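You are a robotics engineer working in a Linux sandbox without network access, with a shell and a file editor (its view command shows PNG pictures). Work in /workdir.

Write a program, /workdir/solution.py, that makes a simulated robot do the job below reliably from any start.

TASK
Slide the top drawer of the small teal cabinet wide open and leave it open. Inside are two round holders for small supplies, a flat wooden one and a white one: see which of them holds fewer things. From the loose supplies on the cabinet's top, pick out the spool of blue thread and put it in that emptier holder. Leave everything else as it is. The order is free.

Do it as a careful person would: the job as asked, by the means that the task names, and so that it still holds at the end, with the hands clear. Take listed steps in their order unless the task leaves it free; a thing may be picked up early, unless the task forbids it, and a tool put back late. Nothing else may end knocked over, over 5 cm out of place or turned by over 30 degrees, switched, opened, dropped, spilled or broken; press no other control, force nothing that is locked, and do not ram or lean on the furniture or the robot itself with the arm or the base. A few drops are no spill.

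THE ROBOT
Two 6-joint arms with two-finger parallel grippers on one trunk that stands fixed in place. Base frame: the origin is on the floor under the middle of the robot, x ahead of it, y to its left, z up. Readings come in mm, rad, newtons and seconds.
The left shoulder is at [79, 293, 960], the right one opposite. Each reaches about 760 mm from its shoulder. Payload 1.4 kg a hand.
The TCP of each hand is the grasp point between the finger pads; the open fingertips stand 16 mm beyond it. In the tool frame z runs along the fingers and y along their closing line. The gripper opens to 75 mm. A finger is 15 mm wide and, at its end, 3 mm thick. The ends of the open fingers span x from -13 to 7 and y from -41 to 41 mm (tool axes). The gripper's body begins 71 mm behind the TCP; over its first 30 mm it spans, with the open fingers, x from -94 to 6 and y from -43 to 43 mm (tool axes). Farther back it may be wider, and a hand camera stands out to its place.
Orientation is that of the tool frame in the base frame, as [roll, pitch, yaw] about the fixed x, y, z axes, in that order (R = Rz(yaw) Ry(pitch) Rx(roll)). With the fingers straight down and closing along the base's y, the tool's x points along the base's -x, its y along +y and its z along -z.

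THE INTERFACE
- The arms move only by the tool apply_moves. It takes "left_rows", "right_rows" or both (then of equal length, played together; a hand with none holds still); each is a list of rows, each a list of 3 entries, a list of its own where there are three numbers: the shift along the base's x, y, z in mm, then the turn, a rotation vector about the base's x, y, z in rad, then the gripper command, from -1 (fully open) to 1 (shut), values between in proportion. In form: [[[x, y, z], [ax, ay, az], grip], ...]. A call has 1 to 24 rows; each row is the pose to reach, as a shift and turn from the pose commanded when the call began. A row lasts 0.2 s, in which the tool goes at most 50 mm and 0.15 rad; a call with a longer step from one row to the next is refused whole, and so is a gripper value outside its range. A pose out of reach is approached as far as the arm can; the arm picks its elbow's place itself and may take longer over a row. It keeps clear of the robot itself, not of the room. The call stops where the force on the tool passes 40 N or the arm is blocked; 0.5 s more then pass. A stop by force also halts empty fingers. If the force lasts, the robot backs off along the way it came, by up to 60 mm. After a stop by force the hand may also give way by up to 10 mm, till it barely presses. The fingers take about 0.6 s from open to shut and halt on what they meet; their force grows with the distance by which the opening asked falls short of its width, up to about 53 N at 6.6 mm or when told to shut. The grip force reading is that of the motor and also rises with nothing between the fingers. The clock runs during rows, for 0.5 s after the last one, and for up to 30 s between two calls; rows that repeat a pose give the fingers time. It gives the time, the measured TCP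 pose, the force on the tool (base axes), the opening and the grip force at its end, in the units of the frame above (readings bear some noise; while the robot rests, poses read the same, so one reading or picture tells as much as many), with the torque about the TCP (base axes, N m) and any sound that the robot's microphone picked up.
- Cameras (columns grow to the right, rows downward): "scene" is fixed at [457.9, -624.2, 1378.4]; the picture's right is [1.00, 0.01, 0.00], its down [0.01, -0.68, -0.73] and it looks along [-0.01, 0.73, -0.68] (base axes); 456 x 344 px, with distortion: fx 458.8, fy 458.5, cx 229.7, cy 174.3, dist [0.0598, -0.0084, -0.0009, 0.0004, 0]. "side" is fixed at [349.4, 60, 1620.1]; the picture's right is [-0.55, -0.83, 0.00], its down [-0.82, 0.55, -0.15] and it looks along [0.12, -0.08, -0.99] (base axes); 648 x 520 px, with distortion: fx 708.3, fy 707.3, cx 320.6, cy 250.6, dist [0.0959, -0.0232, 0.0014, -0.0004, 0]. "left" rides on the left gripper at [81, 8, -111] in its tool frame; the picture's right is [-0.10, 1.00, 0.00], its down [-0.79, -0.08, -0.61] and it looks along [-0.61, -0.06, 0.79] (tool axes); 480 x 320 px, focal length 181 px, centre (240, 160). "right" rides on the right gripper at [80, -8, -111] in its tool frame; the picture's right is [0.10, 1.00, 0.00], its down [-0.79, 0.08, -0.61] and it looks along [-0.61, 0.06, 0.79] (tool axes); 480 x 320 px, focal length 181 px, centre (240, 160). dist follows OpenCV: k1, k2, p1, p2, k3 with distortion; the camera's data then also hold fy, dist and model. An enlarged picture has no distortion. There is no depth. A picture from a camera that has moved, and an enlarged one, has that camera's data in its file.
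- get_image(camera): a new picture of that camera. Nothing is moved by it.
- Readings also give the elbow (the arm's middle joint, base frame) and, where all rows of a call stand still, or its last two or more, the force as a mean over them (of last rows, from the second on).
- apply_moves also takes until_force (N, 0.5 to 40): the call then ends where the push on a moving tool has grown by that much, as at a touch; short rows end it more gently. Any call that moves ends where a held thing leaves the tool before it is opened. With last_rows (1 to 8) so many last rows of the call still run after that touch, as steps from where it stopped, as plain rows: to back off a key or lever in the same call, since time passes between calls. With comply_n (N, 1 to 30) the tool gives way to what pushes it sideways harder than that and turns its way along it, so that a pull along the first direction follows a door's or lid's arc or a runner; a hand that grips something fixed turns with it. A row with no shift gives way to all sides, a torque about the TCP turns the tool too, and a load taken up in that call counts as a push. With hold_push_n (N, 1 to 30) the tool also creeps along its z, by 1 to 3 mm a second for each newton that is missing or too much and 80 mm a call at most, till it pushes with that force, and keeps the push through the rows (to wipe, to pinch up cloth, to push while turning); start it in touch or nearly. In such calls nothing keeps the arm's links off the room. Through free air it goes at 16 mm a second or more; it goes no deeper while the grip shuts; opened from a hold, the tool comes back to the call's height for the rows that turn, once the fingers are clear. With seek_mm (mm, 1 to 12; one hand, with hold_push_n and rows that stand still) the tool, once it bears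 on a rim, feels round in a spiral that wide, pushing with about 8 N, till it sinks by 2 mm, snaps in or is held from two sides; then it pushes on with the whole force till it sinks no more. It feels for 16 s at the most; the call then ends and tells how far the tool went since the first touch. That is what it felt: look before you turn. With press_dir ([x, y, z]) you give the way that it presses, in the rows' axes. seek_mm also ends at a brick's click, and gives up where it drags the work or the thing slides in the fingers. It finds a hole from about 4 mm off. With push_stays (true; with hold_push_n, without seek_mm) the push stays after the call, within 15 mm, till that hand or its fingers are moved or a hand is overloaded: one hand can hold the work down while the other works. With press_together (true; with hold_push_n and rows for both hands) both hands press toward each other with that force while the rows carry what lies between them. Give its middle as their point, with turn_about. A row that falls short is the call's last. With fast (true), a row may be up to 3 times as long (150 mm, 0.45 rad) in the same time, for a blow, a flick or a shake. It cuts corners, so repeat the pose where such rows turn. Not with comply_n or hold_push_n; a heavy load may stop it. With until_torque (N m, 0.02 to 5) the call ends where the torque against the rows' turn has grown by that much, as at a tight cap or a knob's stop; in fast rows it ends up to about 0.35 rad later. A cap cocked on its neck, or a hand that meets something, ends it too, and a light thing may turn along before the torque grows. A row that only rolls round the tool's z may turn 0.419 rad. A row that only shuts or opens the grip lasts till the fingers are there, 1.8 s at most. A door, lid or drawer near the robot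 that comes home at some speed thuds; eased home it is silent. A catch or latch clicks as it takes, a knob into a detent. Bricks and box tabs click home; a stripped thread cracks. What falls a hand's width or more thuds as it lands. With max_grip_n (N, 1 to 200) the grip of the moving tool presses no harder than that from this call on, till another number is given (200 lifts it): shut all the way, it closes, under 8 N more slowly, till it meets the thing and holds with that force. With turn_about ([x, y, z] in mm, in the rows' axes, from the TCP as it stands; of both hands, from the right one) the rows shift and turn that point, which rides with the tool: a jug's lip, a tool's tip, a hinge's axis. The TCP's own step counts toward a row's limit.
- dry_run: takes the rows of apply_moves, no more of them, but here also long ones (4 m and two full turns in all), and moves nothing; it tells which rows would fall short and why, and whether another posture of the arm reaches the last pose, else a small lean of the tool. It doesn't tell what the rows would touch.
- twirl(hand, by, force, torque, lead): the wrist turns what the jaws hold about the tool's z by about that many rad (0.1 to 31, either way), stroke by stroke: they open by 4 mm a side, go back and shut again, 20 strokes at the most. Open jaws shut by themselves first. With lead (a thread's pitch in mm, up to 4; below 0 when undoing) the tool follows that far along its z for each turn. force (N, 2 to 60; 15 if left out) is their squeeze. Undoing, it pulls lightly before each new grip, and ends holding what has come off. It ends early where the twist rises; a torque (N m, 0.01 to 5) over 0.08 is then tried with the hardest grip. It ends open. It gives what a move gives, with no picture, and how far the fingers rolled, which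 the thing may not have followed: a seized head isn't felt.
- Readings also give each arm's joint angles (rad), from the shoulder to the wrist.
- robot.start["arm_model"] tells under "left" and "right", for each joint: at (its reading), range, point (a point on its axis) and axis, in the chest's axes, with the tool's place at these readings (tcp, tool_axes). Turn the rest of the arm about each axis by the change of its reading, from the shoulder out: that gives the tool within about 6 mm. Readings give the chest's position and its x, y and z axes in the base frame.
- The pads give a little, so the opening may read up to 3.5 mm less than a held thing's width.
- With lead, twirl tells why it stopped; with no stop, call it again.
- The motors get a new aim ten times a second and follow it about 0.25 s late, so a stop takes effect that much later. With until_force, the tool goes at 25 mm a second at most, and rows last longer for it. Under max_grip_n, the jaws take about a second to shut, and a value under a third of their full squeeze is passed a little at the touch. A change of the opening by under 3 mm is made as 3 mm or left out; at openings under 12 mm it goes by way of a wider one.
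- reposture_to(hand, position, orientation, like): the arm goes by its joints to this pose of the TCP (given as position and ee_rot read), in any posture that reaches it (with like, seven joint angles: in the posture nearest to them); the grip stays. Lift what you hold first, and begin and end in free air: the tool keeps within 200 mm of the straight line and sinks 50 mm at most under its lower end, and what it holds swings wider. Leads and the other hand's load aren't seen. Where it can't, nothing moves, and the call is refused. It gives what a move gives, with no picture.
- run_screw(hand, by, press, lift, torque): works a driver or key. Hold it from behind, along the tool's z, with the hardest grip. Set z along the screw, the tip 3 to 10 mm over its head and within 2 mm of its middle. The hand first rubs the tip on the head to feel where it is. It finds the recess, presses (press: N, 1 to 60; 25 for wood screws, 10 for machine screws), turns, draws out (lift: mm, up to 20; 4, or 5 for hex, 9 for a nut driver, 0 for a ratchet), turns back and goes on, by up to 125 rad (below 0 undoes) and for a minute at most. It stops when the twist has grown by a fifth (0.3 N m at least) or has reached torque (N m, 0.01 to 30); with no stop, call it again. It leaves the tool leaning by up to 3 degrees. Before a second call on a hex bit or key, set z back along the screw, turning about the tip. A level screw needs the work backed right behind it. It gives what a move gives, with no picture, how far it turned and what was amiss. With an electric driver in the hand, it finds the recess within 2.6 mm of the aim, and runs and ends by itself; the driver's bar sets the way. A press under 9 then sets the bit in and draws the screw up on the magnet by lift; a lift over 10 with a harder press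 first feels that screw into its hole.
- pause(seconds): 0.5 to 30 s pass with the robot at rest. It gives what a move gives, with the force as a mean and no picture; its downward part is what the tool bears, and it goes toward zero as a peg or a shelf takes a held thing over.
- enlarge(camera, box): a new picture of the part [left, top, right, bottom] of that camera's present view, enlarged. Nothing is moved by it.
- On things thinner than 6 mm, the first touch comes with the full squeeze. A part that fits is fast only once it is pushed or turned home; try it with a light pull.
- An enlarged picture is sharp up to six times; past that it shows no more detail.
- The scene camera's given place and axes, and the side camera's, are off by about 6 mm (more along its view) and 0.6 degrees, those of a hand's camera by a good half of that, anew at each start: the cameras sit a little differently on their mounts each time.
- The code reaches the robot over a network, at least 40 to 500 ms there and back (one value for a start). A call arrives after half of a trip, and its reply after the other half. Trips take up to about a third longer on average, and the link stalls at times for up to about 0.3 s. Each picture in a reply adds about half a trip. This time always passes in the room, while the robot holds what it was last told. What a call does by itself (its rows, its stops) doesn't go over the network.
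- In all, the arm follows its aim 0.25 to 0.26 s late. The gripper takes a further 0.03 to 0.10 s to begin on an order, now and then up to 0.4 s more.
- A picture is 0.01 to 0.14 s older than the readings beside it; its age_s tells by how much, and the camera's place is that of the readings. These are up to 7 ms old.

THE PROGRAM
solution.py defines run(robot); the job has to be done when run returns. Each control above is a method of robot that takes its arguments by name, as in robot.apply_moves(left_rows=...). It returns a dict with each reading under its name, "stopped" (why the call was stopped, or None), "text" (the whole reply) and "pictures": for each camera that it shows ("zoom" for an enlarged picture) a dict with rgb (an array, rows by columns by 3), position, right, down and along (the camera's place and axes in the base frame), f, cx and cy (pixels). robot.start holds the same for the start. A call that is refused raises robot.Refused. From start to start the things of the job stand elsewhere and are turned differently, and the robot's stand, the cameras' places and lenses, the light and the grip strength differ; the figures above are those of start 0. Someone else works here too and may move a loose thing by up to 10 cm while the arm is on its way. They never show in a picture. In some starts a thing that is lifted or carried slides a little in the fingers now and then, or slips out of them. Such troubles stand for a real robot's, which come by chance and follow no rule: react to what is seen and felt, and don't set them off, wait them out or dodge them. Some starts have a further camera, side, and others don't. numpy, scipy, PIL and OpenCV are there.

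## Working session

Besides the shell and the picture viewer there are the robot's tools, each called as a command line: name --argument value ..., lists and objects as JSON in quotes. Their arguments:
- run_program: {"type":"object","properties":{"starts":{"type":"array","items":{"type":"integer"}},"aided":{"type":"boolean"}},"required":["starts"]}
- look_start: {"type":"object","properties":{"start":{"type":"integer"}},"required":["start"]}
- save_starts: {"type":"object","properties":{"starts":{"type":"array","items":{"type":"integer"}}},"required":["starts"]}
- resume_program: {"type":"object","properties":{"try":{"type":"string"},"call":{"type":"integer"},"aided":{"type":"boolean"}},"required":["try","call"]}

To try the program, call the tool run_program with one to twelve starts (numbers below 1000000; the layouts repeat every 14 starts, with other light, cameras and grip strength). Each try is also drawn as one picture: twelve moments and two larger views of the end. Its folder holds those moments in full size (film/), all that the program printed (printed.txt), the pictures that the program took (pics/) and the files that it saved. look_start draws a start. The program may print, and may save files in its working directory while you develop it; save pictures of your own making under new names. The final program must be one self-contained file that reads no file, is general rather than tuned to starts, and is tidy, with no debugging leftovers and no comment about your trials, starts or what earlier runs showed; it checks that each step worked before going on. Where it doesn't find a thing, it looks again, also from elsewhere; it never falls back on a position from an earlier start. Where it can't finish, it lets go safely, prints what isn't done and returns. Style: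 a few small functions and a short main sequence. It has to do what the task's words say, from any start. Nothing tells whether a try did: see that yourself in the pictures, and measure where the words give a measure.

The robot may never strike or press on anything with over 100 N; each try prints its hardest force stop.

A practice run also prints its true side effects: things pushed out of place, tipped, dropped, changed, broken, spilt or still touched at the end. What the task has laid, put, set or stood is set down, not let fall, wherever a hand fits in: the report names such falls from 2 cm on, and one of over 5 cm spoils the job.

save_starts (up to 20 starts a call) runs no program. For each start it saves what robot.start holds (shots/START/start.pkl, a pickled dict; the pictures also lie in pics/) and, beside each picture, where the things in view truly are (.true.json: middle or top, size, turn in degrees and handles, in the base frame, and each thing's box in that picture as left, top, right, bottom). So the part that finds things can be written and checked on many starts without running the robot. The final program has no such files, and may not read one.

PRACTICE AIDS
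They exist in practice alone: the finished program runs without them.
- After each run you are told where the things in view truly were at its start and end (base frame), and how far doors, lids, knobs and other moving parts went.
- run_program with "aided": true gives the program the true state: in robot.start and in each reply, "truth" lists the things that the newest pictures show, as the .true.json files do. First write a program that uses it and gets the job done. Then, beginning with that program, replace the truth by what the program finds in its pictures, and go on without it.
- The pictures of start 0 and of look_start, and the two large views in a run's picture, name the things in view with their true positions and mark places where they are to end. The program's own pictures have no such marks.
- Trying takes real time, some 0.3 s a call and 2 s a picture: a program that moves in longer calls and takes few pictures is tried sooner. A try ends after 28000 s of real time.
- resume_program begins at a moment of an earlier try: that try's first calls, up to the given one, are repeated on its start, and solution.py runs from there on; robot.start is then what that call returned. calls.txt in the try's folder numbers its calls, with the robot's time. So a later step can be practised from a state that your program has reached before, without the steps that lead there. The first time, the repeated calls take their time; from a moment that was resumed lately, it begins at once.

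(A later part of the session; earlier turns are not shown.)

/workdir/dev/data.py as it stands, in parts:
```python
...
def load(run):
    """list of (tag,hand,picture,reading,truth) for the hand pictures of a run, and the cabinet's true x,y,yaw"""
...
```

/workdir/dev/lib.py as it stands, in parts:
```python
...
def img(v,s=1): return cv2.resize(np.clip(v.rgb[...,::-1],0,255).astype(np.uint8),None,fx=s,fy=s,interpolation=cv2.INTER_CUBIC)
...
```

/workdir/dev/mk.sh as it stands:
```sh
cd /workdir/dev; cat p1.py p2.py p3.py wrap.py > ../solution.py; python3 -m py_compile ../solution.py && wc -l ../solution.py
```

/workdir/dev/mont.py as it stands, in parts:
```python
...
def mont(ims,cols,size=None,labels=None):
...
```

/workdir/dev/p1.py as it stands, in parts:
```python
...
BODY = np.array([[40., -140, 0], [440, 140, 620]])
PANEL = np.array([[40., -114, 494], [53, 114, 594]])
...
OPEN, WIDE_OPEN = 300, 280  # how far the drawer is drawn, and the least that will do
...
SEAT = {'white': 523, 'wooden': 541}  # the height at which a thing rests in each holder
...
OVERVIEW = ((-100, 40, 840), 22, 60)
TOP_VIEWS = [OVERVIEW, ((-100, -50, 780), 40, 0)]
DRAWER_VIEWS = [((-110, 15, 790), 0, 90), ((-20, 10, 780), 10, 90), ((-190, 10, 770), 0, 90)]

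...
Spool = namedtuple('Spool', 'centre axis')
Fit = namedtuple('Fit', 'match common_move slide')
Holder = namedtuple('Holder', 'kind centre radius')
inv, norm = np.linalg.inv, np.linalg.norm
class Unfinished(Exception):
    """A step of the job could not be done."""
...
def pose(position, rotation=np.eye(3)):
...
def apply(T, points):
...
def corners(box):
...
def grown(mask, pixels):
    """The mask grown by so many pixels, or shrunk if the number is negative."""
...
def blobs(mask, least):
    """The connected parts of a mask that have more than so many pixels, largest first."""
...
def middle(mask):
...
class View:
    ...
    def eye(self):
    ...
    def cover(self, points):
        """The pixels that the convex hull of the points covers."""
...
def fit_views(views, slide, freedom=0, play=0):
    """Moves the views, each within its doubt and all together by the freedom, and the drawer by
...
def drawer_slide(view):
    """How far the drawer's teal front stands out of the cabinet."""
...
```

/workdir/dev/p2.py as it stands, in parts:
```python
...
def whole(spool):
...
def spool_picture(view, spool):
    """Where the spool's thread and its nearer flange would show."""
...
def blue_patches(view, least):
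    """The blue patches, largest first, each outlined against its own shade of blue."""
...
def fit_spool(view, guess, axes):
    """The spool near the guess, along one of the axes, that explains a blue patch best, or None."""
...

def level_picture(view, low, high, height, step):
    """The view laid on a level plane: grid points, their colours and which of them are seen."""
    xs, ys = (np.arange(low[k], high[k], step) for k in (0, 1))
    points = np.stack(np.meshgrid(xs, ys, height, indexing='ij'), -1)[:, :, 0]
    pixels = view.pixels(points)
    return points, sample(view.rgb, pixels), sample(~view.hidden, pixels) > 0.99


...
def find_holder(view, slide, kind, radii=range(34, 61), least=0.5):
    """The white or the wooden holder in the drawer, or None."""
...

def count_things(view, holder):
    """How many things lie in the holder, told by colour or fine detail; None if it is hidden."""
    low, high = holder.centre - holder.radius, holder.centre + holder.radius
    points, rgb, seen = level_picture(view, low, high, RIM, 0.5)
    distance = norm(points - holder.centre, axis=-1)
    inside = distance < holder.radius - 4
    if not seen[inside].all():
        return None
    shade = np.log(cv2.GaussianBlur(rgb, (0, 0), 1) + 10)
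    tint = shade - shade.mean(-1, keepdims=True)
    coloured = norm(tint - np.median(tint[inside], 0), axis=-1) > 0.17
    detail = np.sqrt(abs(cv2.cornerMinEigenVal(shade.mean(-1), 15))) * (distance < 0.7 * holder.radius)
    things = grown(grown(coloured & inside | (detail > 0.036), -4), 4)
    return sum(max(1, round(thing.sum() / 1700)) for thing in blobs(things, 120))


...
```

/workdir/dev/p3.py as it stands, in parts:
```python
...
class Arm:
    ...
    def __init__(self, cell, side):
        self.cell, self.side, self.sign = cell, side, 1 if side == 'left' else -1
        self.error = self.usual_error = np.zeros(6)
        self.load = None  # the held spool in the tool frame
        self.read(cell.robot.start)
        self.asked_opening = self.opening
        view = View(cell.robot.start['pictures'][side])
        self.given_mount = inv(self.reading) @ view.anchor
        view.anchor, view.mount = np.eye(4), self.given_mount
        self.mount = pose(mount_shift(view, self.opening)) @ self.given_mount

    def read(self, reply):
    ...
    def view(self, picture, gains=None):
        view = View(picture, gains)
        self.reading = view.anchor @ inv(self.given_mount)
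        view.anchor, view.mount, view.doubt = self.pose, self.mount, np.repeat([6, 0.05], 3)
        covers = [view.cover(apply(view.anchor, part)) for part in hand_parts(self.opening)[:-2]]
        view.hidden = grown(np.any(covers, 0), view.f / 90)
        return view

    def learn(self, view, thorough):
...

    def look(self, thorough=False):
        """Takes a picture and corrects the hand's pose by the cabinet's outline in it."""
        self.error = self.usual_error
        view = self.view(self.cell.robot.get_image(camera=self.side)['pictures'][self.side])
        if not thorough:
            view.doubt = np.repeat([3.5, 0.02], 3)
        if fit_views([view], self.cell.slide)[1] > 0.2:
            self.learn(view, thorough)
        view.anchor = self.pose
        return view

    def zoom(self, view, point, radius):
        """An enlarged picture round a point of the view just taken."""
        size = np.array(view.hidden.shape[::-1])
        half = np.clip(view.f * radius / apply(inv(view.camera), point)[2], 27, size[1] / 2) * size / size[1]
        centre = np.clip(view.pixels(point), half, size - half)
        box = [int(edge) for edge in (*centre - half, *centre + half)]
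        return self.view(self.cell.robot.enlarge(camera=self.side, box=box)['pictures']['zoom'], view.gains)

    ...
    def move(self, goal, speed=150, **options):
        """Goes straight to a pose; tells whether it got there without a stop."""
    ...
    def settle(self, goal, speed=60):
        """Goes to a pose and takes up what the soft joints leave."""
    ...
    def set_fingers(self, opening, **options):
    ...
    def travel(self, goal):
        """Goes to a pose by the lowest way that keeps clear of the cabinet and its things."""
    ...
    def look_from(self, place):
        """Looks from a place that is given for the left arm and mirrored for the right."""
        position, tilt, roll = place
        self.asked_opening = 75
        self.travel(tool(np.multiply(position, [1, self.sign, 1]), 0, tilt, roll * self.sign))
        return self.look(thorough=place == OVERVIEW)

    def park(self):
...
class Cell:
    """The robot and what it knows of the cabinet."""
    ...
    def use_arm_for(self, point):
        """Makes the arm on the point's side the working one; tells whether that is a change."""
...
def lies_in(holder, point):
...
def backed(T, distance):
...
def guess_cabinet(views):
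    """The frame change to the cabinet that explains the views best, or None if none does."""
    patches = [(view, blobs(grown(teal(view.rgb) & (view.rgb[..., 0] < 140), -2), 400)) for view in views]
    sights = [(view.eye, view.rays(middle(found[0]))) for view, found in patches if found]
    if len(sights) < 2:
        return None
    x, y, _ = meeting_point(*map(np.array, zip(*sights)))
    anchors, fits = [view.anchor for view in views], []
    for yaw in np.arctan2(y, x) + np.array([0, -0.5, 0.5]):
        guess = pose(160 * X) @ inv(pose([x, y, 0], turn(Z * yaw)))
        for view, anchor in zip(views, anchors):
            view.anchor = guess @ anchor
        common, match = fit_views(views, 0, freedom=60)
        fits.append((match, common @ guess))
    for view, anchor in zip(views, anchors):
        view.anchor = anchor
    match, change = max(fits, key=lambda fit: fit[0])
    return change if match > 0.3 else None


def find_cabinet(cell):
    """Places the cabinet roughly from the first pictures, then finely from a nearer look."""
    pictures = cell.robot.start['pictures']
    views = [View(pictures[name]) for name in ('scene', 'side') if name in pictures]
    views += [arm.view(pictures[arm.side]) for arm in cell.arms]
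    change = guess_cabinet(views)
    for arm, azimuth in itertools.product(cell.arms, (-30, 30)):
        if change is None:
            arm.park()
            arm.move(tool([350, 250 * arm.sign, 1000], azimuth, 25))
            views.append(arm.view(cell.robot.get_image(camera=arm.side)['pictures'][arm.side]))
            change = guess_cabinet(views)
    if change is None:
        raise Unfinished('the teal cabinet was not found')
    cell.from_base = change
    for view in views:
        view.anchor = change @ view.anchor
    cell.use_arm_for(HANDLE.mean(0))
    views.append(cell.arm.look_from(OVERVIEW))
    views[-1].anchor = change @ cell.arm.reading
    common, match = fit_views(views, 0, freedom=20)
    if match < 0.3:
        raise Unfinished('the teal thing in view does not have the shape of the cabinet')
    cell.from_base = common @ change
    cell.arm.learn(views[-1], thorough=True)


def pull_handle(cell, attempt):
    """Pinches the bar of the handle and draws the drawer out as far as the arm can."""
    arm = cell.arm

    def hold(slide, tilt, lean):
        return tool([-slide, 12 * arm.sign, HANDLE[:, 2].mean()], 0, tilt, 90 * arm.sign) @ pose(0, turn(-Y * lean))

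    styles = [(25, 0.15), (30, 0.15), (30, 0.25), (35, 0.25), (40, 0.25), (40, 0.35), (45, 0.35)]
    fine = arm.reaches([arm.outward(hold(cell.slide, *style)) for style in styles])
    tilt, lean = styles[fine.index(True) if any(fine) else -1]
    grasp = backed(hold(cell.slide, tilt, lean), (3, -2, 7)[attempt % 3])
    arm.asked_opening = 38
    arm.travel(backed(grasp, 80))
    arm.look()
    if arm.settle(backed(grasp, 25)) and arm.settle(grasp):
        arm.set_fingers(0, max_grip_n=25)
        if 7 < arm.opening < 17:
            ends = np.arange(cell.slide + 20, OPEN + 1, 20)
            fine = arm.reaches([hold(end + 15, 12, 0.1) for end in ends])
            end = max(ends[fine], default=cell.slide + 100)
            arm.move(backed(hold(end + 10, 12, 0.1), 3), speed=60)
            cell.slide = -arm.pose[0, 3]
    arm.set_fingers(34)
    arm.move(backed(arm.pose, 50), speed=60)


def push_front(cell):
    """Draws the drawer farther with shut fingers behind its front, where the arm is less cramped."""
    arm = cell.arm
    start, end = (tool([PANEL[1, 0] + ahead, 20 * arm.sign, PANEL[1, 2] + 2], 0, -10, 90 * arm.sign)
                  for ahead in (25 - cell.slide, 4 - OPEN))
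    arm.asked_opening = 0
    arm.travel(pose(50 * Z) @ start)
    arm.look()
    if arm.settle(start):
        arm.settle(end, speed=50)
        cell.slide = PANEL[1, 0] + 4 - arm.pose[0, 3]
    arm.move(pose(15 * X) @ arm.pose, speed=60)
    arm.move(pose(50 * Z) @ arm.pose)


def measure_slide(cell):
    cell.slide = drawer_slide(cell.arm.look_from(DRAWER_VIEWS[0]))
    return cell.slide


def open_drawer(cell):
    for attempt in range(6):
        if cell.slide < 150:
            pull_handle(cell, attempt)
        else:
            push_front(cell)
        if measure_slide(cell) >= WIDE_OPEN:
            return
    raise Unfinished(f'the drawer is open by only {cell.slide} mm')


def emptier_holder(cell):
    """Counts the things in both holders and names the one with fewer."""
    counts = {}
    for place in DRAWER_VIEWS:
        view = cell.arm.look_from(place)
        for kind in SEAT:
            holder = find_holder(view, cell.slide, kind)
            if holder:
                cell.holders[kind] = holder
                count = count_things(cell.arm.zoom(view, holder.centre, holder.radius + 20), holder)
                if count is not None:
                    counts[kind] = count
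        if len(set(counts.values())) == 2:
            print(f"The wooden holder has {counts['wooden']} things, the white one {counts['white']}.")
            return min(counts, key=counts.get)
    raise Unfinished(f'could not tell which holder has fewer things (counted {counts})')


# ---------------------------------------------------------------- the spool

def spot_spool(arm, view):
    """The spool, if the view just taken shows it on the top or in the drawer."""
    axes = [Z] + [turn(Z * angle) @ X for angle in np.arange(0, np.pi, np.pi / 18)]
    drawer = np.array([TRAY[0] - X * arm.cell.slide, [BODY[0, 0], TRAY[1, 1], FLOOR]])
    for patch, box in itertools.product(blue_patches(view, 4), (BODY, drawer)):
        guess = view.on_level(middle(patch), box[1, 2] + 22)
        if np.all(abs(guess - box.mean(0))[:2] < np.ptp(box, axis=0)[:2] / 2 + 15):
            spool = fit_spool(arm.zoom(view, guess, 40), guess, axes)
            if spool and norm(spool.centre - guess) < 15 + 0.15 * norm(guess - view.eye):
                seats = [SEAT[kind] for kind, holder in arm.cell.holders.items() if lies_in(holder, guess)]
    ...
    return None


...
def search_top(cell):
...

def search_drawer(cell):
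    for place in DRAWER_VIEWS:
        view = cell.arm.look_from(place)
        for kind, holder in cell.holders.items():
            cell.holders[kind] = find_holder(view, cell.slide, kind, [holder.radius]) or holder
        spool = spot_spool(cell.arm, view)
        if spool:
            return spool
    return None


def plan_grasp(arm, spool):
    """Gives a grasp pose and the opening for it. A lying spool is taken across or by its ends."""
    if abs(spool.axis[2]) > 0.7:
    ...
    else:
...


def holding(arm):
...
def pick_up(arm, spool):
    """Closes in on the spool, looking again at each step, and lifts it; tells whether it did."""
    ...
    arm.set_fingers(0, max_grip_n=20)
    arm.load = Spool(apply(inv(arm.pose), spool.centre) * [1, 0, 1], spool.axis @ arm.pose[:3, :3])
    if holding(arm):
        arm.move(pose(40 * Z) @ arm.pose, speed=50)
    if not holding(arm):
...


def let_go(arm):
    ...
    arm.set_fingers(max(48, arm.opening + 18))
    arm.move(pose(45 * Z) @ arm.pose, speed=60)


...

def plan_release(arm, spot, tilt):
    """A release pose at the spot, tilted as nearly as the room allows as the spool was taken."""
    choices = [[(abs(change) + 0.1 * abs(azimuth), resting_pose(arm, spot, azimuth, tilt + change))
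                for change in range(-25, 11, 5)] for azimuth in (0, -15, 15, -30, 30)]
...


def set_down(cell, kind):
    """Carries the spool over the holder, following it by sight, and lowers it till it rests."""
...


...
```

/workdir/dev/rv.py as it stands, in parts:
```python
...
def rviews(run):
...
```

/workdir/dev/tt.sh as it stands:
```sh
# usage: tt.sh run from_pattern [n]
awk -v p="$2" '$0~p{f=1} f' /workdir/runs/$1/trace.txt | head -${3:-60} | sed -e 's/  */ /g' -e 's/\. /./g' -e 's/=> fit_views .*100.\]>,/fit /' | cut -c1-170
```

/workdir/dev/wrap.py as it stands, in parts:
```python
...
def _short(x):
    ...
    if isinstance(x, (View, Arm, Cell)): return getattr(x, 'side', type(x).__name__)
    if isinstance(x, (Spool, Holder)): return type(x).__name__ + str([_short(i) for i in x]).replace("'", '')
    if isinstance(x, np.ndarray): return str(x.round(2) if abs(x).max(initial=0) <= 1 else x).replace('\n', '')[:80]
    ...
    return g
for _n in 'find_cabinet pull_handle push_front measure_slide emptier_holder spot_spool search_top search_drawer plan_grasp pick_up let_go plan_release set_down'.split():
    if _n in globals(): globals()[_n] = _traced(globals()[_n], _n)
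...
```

```bash
cd /workdir/dev; cat > t17.py <<'E'
from rv import *
ims=[]
for run,k in (('012_start14',21),('012_start14',23),('012_start16',20),('012_start17',20),('012_start18',26),('012_start21',18)):
    v=rviews(run)[k]; im=img(v); L=v.load
    s=Spool(apply(v.anchor,L.centre),v.anchor[:3,:3]@L.axis); t,f=spool_picture(v,s); b=blue_patches(v,150)[0]
    im[t&~grown(t,-1)]=(0,255,0); im[f&~grown(f,-1)]=(0,255,255); im[b&~grown(b,-1)]=(0,0,255); ims.append(im)
cv2.imwrite('../viz/a.png',mont(ims,3,(420,280)))
E
python3 t17.py; for s in 14 16 17 21; do sh tt.sh 012_start$s '^ set_down' 60 | grep -E 'T |look View|find_holder|set_fingers' | head -7; done
```

```text
 T spool [-68.-8.8 632.] 4 n dish [-69.-16.8 526.] 0 296.9
 => look View err [ 2.3 17.8 -7.3 1.6 2.6 1.9] pose <[-70.5 -7.1 630.1] z[ 50.2.-87.]> #20
 => find_holder Holder[white, [-69.-15.539.], 51] 
 T spool [-73.-21.8 583.] 2 n dish [-69.-16.8 526.] 0 296.9
 => look View err [ -3.2 16.5 -10.8 1.3 1.9 1.6] pose <[-77.8 -20.578.4] z[ 49.-31.-81.]> #22
 => find_holder Holder[white, [-76.-15.539.], 51] 
 => set_fingers None at <[-82.8 -10.542.6] z[ 49.-28.-83.]> open 47.8
 T spool [-45.6 -40.628.] 1 n dish [-52.-35.1 526.] 0 296.6
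 => look View err [-0.3 2.4 4.4 -2.-1.3 1.1] pose <[-49.7 -37.9 629.7] z[ 34.-1.-94.]> #17
 => find_holder Holder[white, [-54.-34.539.], 51] 
 T spool [-56.3 -36.5 581.] 1 n dish [-52.-35.1 526.] 0 296.6
 => look View err [ 0.6 2.3 4.5 -1.9 -1.3 1.1] pose <[-58.9 -34.3 582.] z[ 33.0.-94.]> #19
 => find_holder Holder[white, [-54.-33.539.], 51] 
 => set_fingers None at <[-58.5 -33.5 546.2] z[ 32.-1.-95.]> open 47.9
 T spool [-172.-46.3 630.] 1 n dish [-181.-44.4 526.] 0 298.5
 => look View err [-0.5 5.3 -4.8 0.1 -2.1 1.4] pose <[-174.7 -46.6 634.1] z[ 36.-2.-93.]> #17
 => find_holder Holder[white, [-186.-44.539.], 51] 
 T spool [-184.-37.4 579.] 2 n dish [-181.-44.4 526.] 0 298.5
 => look View err [ 2.6.2 -5.3 0.2 -2.4 1.7] pose <[-184.9 -37.8 582.8] z[ 33.2.-94.]> #19
 => find_holder None 
 => set_fingers None at <[-185.4 -47.2 549.6] z[ 32.-1.-95.]> open 48.2
 T spool [-62.1 -13.624.] 1 n dish [-64.3 -12.2 526.] 0 302.9
 => look View err [ 6.4 -4.7 3.8 2.8 -3.9 -0.2] pose <[-58.2 -17.9 624.3] z[ 43.1.-90.]> #17
 => find_holder Holder[white, [-62.-17.539.], 51] 
 T spool [-67.1 -9.4 580.] 2 n dish [-64.3 -12.2 526.] 0 302.9
 => look View err [ 7.3 -4.5 4.4 2.7 -3.3 -0.2] pose <[-62.3 -14.5 580.9] z[ 39.0.-92.]> #19
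 => find_holder Holder[white, [-62.-17.539.], 51] 
 => set_fingers None at <[-64.4 -16.544.2] z[ 40.-0.-92.]> open 48.0
```

View /workdir/viz/a.png

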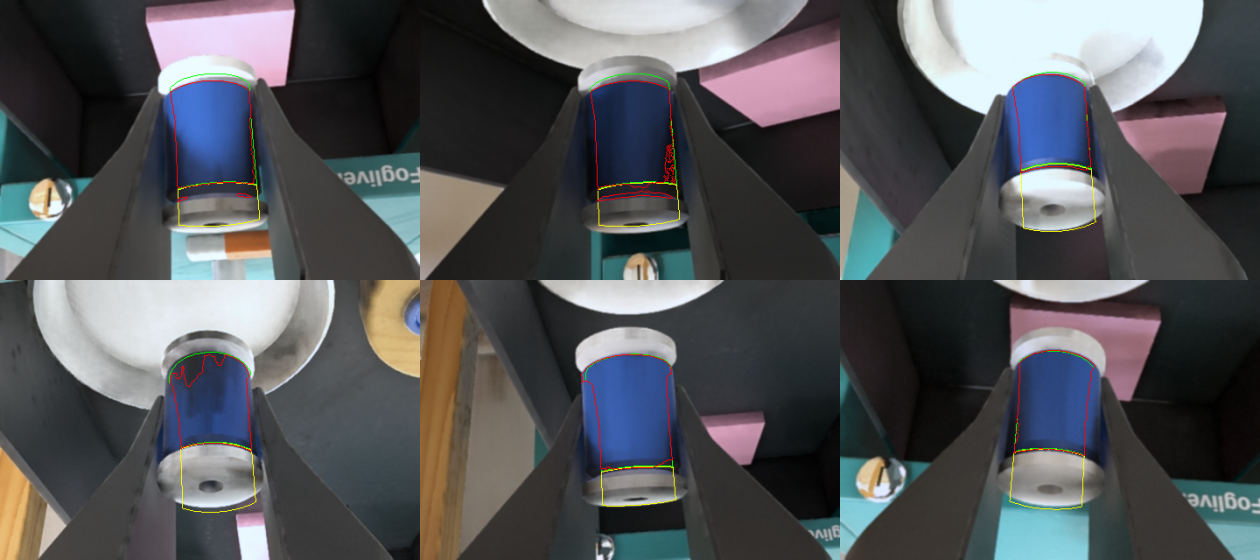

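```bash
cd /workdir/dev; python3 - <<'E'
p=open('p1.py').read()
p=p.replace("DRAWER_VIEWS = [((-110, 15, 790), 0, 90), ((-20, 10, 780), 10, 90), ((-190, 10, 770), 0, 90)]","DRAWER_VIEWS = [((-110, 15, 760), 10, 90), ((-30, 35, 700), 20, 90), ((-190, 35, 690), 5, 90)]")
p=p.replace("Holder = namedtuple('Holder', 'kind centre radius')","Holder = namedtuple('Holder', 'kind centre radius')")
open('p1.py','w').write(p)

p=open('p2.py').read()
p=p.replace('''def count_things(view, holder):
    """How many things lie in the holder, told by colour or fine detail; None if it is hidden."""''','''def things_in(view, holder):
    """Where things lie in the holder, told by colour or fine detail; None if it is hidden."""''')
p=p.replace("""    return sum(max(1, round(thing.sum() / 1700)) for thing in blobs(things, 120))
""","""    return [points[thing].mean(0) - holder.centre for thing in blobs(things, 120)
            for _ in range(max(1, round(thing.sum() / 1700)))]


def free_spot(holder, things):
    \"\"\"The place nearest to the holder's middle that is clear of its things, from that middle.\"\"\"
    spots = [np.array([x, y, 0]) for x, y in itertools.product(range(-20, 21, 4), repeat=2)]
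    return max((spot for spot in spots if norm(spot) <= holder.radius - 25),
               key=lambda spot: min([35] + [norm(spot - thing) for thing in things]) - 0.1 * norm(spot))
""")
open('p2.py','w').write(p)

p=open('p3.py').read()
def rep(a,b):
    global p
    assert p.count(a)==1,(p.count(a),a)
    p=p.replace(a,b)
def section(a,b,new):
    global p
    i=p.index(a); j=p.index(b) if b else len(p); p=p[:i]+new+p[j:]
section('    def look(self, thorough','    def zoom(','''    def look(self, thorough=False, play=0):
        """Takes a picture and corrects the hand's pose, and with play the drawer's slide, by it."""
        self.error = self.usual_error
        view = self.view(self.cell.robot.get_image(camera=self.side)['pictures'][self.side])
        if not thorough:
            view.doubt = np.repeat([3.5, 0.02], 3)
        fit = fit_views([view], drawer_slide(view) if play else self.cell.slide, play=play)
        if fit.match > 0.2:
            self.learn(view, thorough)
            self.cell.slide = fit.slide
        view.anchor = self.pose
        return view

''')
rep("""        view.hidden = grown(np.any(covers, 0), view.f / 90)
""","""        view.hidden = grown(np.any(covers, 0), view.f / 90)
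""")
rep("        return self.look(thorough=place == OVERVIEW)","        return self.look(thorough=place == OVERVIEW, play=30 if place == DRAWER_VIEWS[0] else 0)")
rep("""        common, match = fit_views(views, 0, freedom=60)
        fits.append((match, common @ guess))""","""        fit = fit_views(views, 0, freedom=60)
        fits.append((fit.match, fit.common_move @ guess))""")
rep("""    common, match = fit_views(views, 0, freedom=20)
    if match < 0.3:""","""    fit = fit_views(views, 0, freedom=20)
    if fit.match < 0.3:""")
rep("cell.from_base = common @ change","cell.from_base = fit.common_move @ change")
rep("""    arm.set_fingers(34)
    arm.move(backed(arm.pose, 50), speed=60)""","""    arm.set_fingers(34)
    arm.move(pose([8, 0, 80]) @ arm.pose, speed=60)""")
rep("    arm.move(pose(50 * Z) @ arm.pose)\n","    arm.move(pose(60 * Z) @ arm.pose)\n")
section('def measure_slide','# ---------------------------------------------------------------- the spool','''def open_drawer(cell):
    for attempt in range(6):
        if cell.slide < 150:
            pull_handle(cell, attempt)
        else:
            push_front(cell)
        cell.arm.look_from(DRAWER_VIEWS[0])
        if cell.slide >= WIDE_OPEN:
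            return
    raise Unfinished(f'the drawer is open by only {cell.slide:.0f} mm')


def survey_drawer(cell, place):
    """Looks into the drawer and notes where the holders are."""
    view = cell.arm.look_from(place)
    for kind in SEAT:
        holder = find_holder(view, cell.slide, kind)
        if holder:
            cell.holders[kind] = holder
    return view


def emptier_holder(cell):
    """Counts the things in both holders; gives the kind with fewer and a free spot in it."""
    things = {}
    for place in DRAWER_VIEWS:
        view = survey_drawer(cell, place)
        for kind, holder in cell.holders.items():
            found = things_in(cell.arm.zoom(view, holder.centre, holder.radius + 20), holder)
            if found is not None:
                things[kind] = found
        counts = {kind: len(found) for kind, found in things.items()}
        if len(set(counts.values())) == 2:
            print(f"The wooden holder has {counts['wooden']} things, the white one {counts['white']}.")
            kind = min(counts, key=counts.get)
            return kind, free_spot(cell.holders[kind], things[kind])
    raise Unfinished(f'could not tell which holder has fewer things (counted {counts})')


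''')
rep("""            spool = fit_spool(arm.zoom(view, guess, 40), guess, axes)
""","""            near = arm.zoom(view, guess, 40)
            spool = fit_spool(near if box is BODY else behind_front(near, arm.cell.slide), guess, axes)
""")
section('def search_drawer','def plan_grasp','''def search_drawer(cell):
    for place in DRAWER_VIEWS:
        spool = spot_spool(cell.arm, survey_drawer(cell, place))
        if spool:
            return spool
    return None


''')
rep("""    arm.load = Spool(apply(inv(arm.pose), spool.centre) * [1, 0, 1], spool.axis @ arm.pose[:3, :3])
""","""    arm.load = Spool(apply(inv(arm.pose), spool.centre) * [1, 0, 1], spool.axis @ arm.pose[:3, :3])
    arm.taken_at = arm.pose
""")
rep("""        self.load = None  # the held spool in the tool frame
""","""        self.load, self.taken_at = None, None  # the held spool in the tool frame, and its grasp pose
""")
rep("    arm.move(pose(45 * Z) @ arm.pose, speed=60)","    arm.move(pose(65 * Z) @ arm.pose, speed=60)")
section('def set_down',None,'''def follow_holder(cell, kind):
    """Looks past the held spool at the holder; tells by how much it is off its noted place."""
    arm, holder = cell.arm, cell.holders[kind]
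    view = arm.look()
    arm.zoom(view, apply(arm.pose, arm.load.centre), 40)
    view.hidden |= grown(view.cover(apply(view.anchor, whole(arm.load))), 4)
    cell.holders[kind] = find_holder(behind_front(view, cell.slide), cell.slide, kind, [holder.radius], 0.3) or holder
    return cell.holders[kind].centre - holder.centre


def set_down(arm, release):
    """Lowers the spool till it rests and lets go of it."""
    arm.settle(pose(12 * Z) @ release)
    arm.move(pose(-3 * Z) @ release, speed=20)
    let_go(arm)


def carry_to_holder(cell, kind, spot):
    """Carries the spool over the holder, following that by sight, and sets it down there."""
    arm = cell.arm
    for _ in range(4):
        release = plan_release(arm, np.r_[cell.holders[kind].centre[:2], SEAT[kind]] + spot)
        for height in (75, 40):
            arm.travel(pose(Z * height) @ release)
            if not holding(arm):
                return let_go(arm)
            shift = follow_holder(cell, kind)
            release = pose(shift) @ release
            if norm(shift) > 15:
                break
        else:
            return set_down(arm, release)
    raise Unfinished('the holder could not be kept in sight')


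def deliver_spool(cell, kind, spot):
    spool = None
    for _ in range(10):
        spool = spool or search_top(cell) or search_drawer(cell)
        if not spool:
            raise Unfinished('the spool of blue thread was not found')
        if lies_in(cell.holders[kind], spool.centre):
            return
        if cell.use_arm_for(spool.centre) or not pick_up(cell.arm, spool):
            spool = None
            continue
        carry_to_holder(cell, kind, spot)
        spool = spot_spool(cell.arm, cell.arm.look())
        survey_drawer(cell, DRAWER_VIEWS[0])
    raise Unfinished('the spool could not be brought into the holder')


def withdraw(arm):
    """Puts back what the hand still holds and takes the hand away."""
    if holding(arm):
        arm.travel(pose(40 * Z) @ arm.taken_at)
        set_down(arm, arm.taken_at)
    arm.park()


def run(robot):
    cell = Cell(robot)
    try:
        find_cabinet(cell)
        open_drawer(cell)
        kind, spot = emptier_holder(cell)
        deliver_spool(cell, kind, spot)
        if cell.slide < WIDE_OPEN - 10:
            open_drawer(cell)
        print(f'Done: the drawer is open by {cell.slide:.0f} mm and the spool is in the {kind} holder.')
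    except (Unfinished, robot.Refused) as trouble:
        print(f'Not done: {trouble}.')
    if cell.arm:
        withdraw(cell.arm)
''')
rep('''def plan_release(arm, spot, tilt):
    """A release pose at the spot, tilted as nearly as the room allows as the spool was taken."""
''','''def plan_release(arm, spot):
    """A release pose at the spot, tilted as nearly as the room allows as the spool was taken."""
    tilt = np.degrees(np.arccos(-arm.taken_at[2, 2]))
''')
open('p3.py','w').write(p)

p=open('p2.py').read()
rep('''def level_picture(''','''def behind_front(view, slide):
    """The view with what the drawer's front hides of its inside marked as hidden."""
    if view.eye[0] < PANEL[1, 0] - slide:
        view.hidden = view.hidden | view.cover(corners(PANEL - X * slide))
    return view


def level_picture(''')
open('p2.py','w').write(p)
p=open('wrap.py').read()
p=p.replace('count_things','things_in').replace('measure_slide','survey_drawer').replace('plan_release set_down','plan_release set_down carry_to_holder follow_holder')
p=p.replace("    if isinstance(x, (Spool, Holder))","    if isinstance(x, Fit): return f'fit {x.match:.2f} slide {x.slide:.0f}'\n    if isinstance(x, (Spool, Holder))")
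open('wrap.py','w').write(p)
E
sh mk.sh
cat > sm.py <<'E'
# one-line-per-event summary of runs
import sys,glob,re
for run in sorted(glob.glob('/workdir/runs/'+sys.argv[1]+'*'),key=lambda r:int(r.split('start')[1])):
    T=open(run+'/trace.txt').read().split('\n'); ev=[]
    for i,l in enumerate(T):
        s=l.strip()
        for k,n in (('pull_handle','pull'),('push_front','push'),('search_top','top'),('search_drawer','drawer'),('pick_up','pick'),('carry_to','carry'),('set_down','set'),('park','park'),('Traceback','CRASH')):
            if s.startswith(k): ev.append(n)
        if s.startswith('.') and 'out of reach' in s: ev.append('!reach('+re.sub(r'.*\(row \d+: ','',s)[:22]+')')
        elif re.match(r'\. [\d.]+ F \[.*?\] \S',s): ev.append('!'+s.split('] ',1)[1][:70])
        if 'find_holder None' in s: ev.append('h?')
    print(run.split('/')[-1],*ev)
E
```

```text
991 ../solution.py
```

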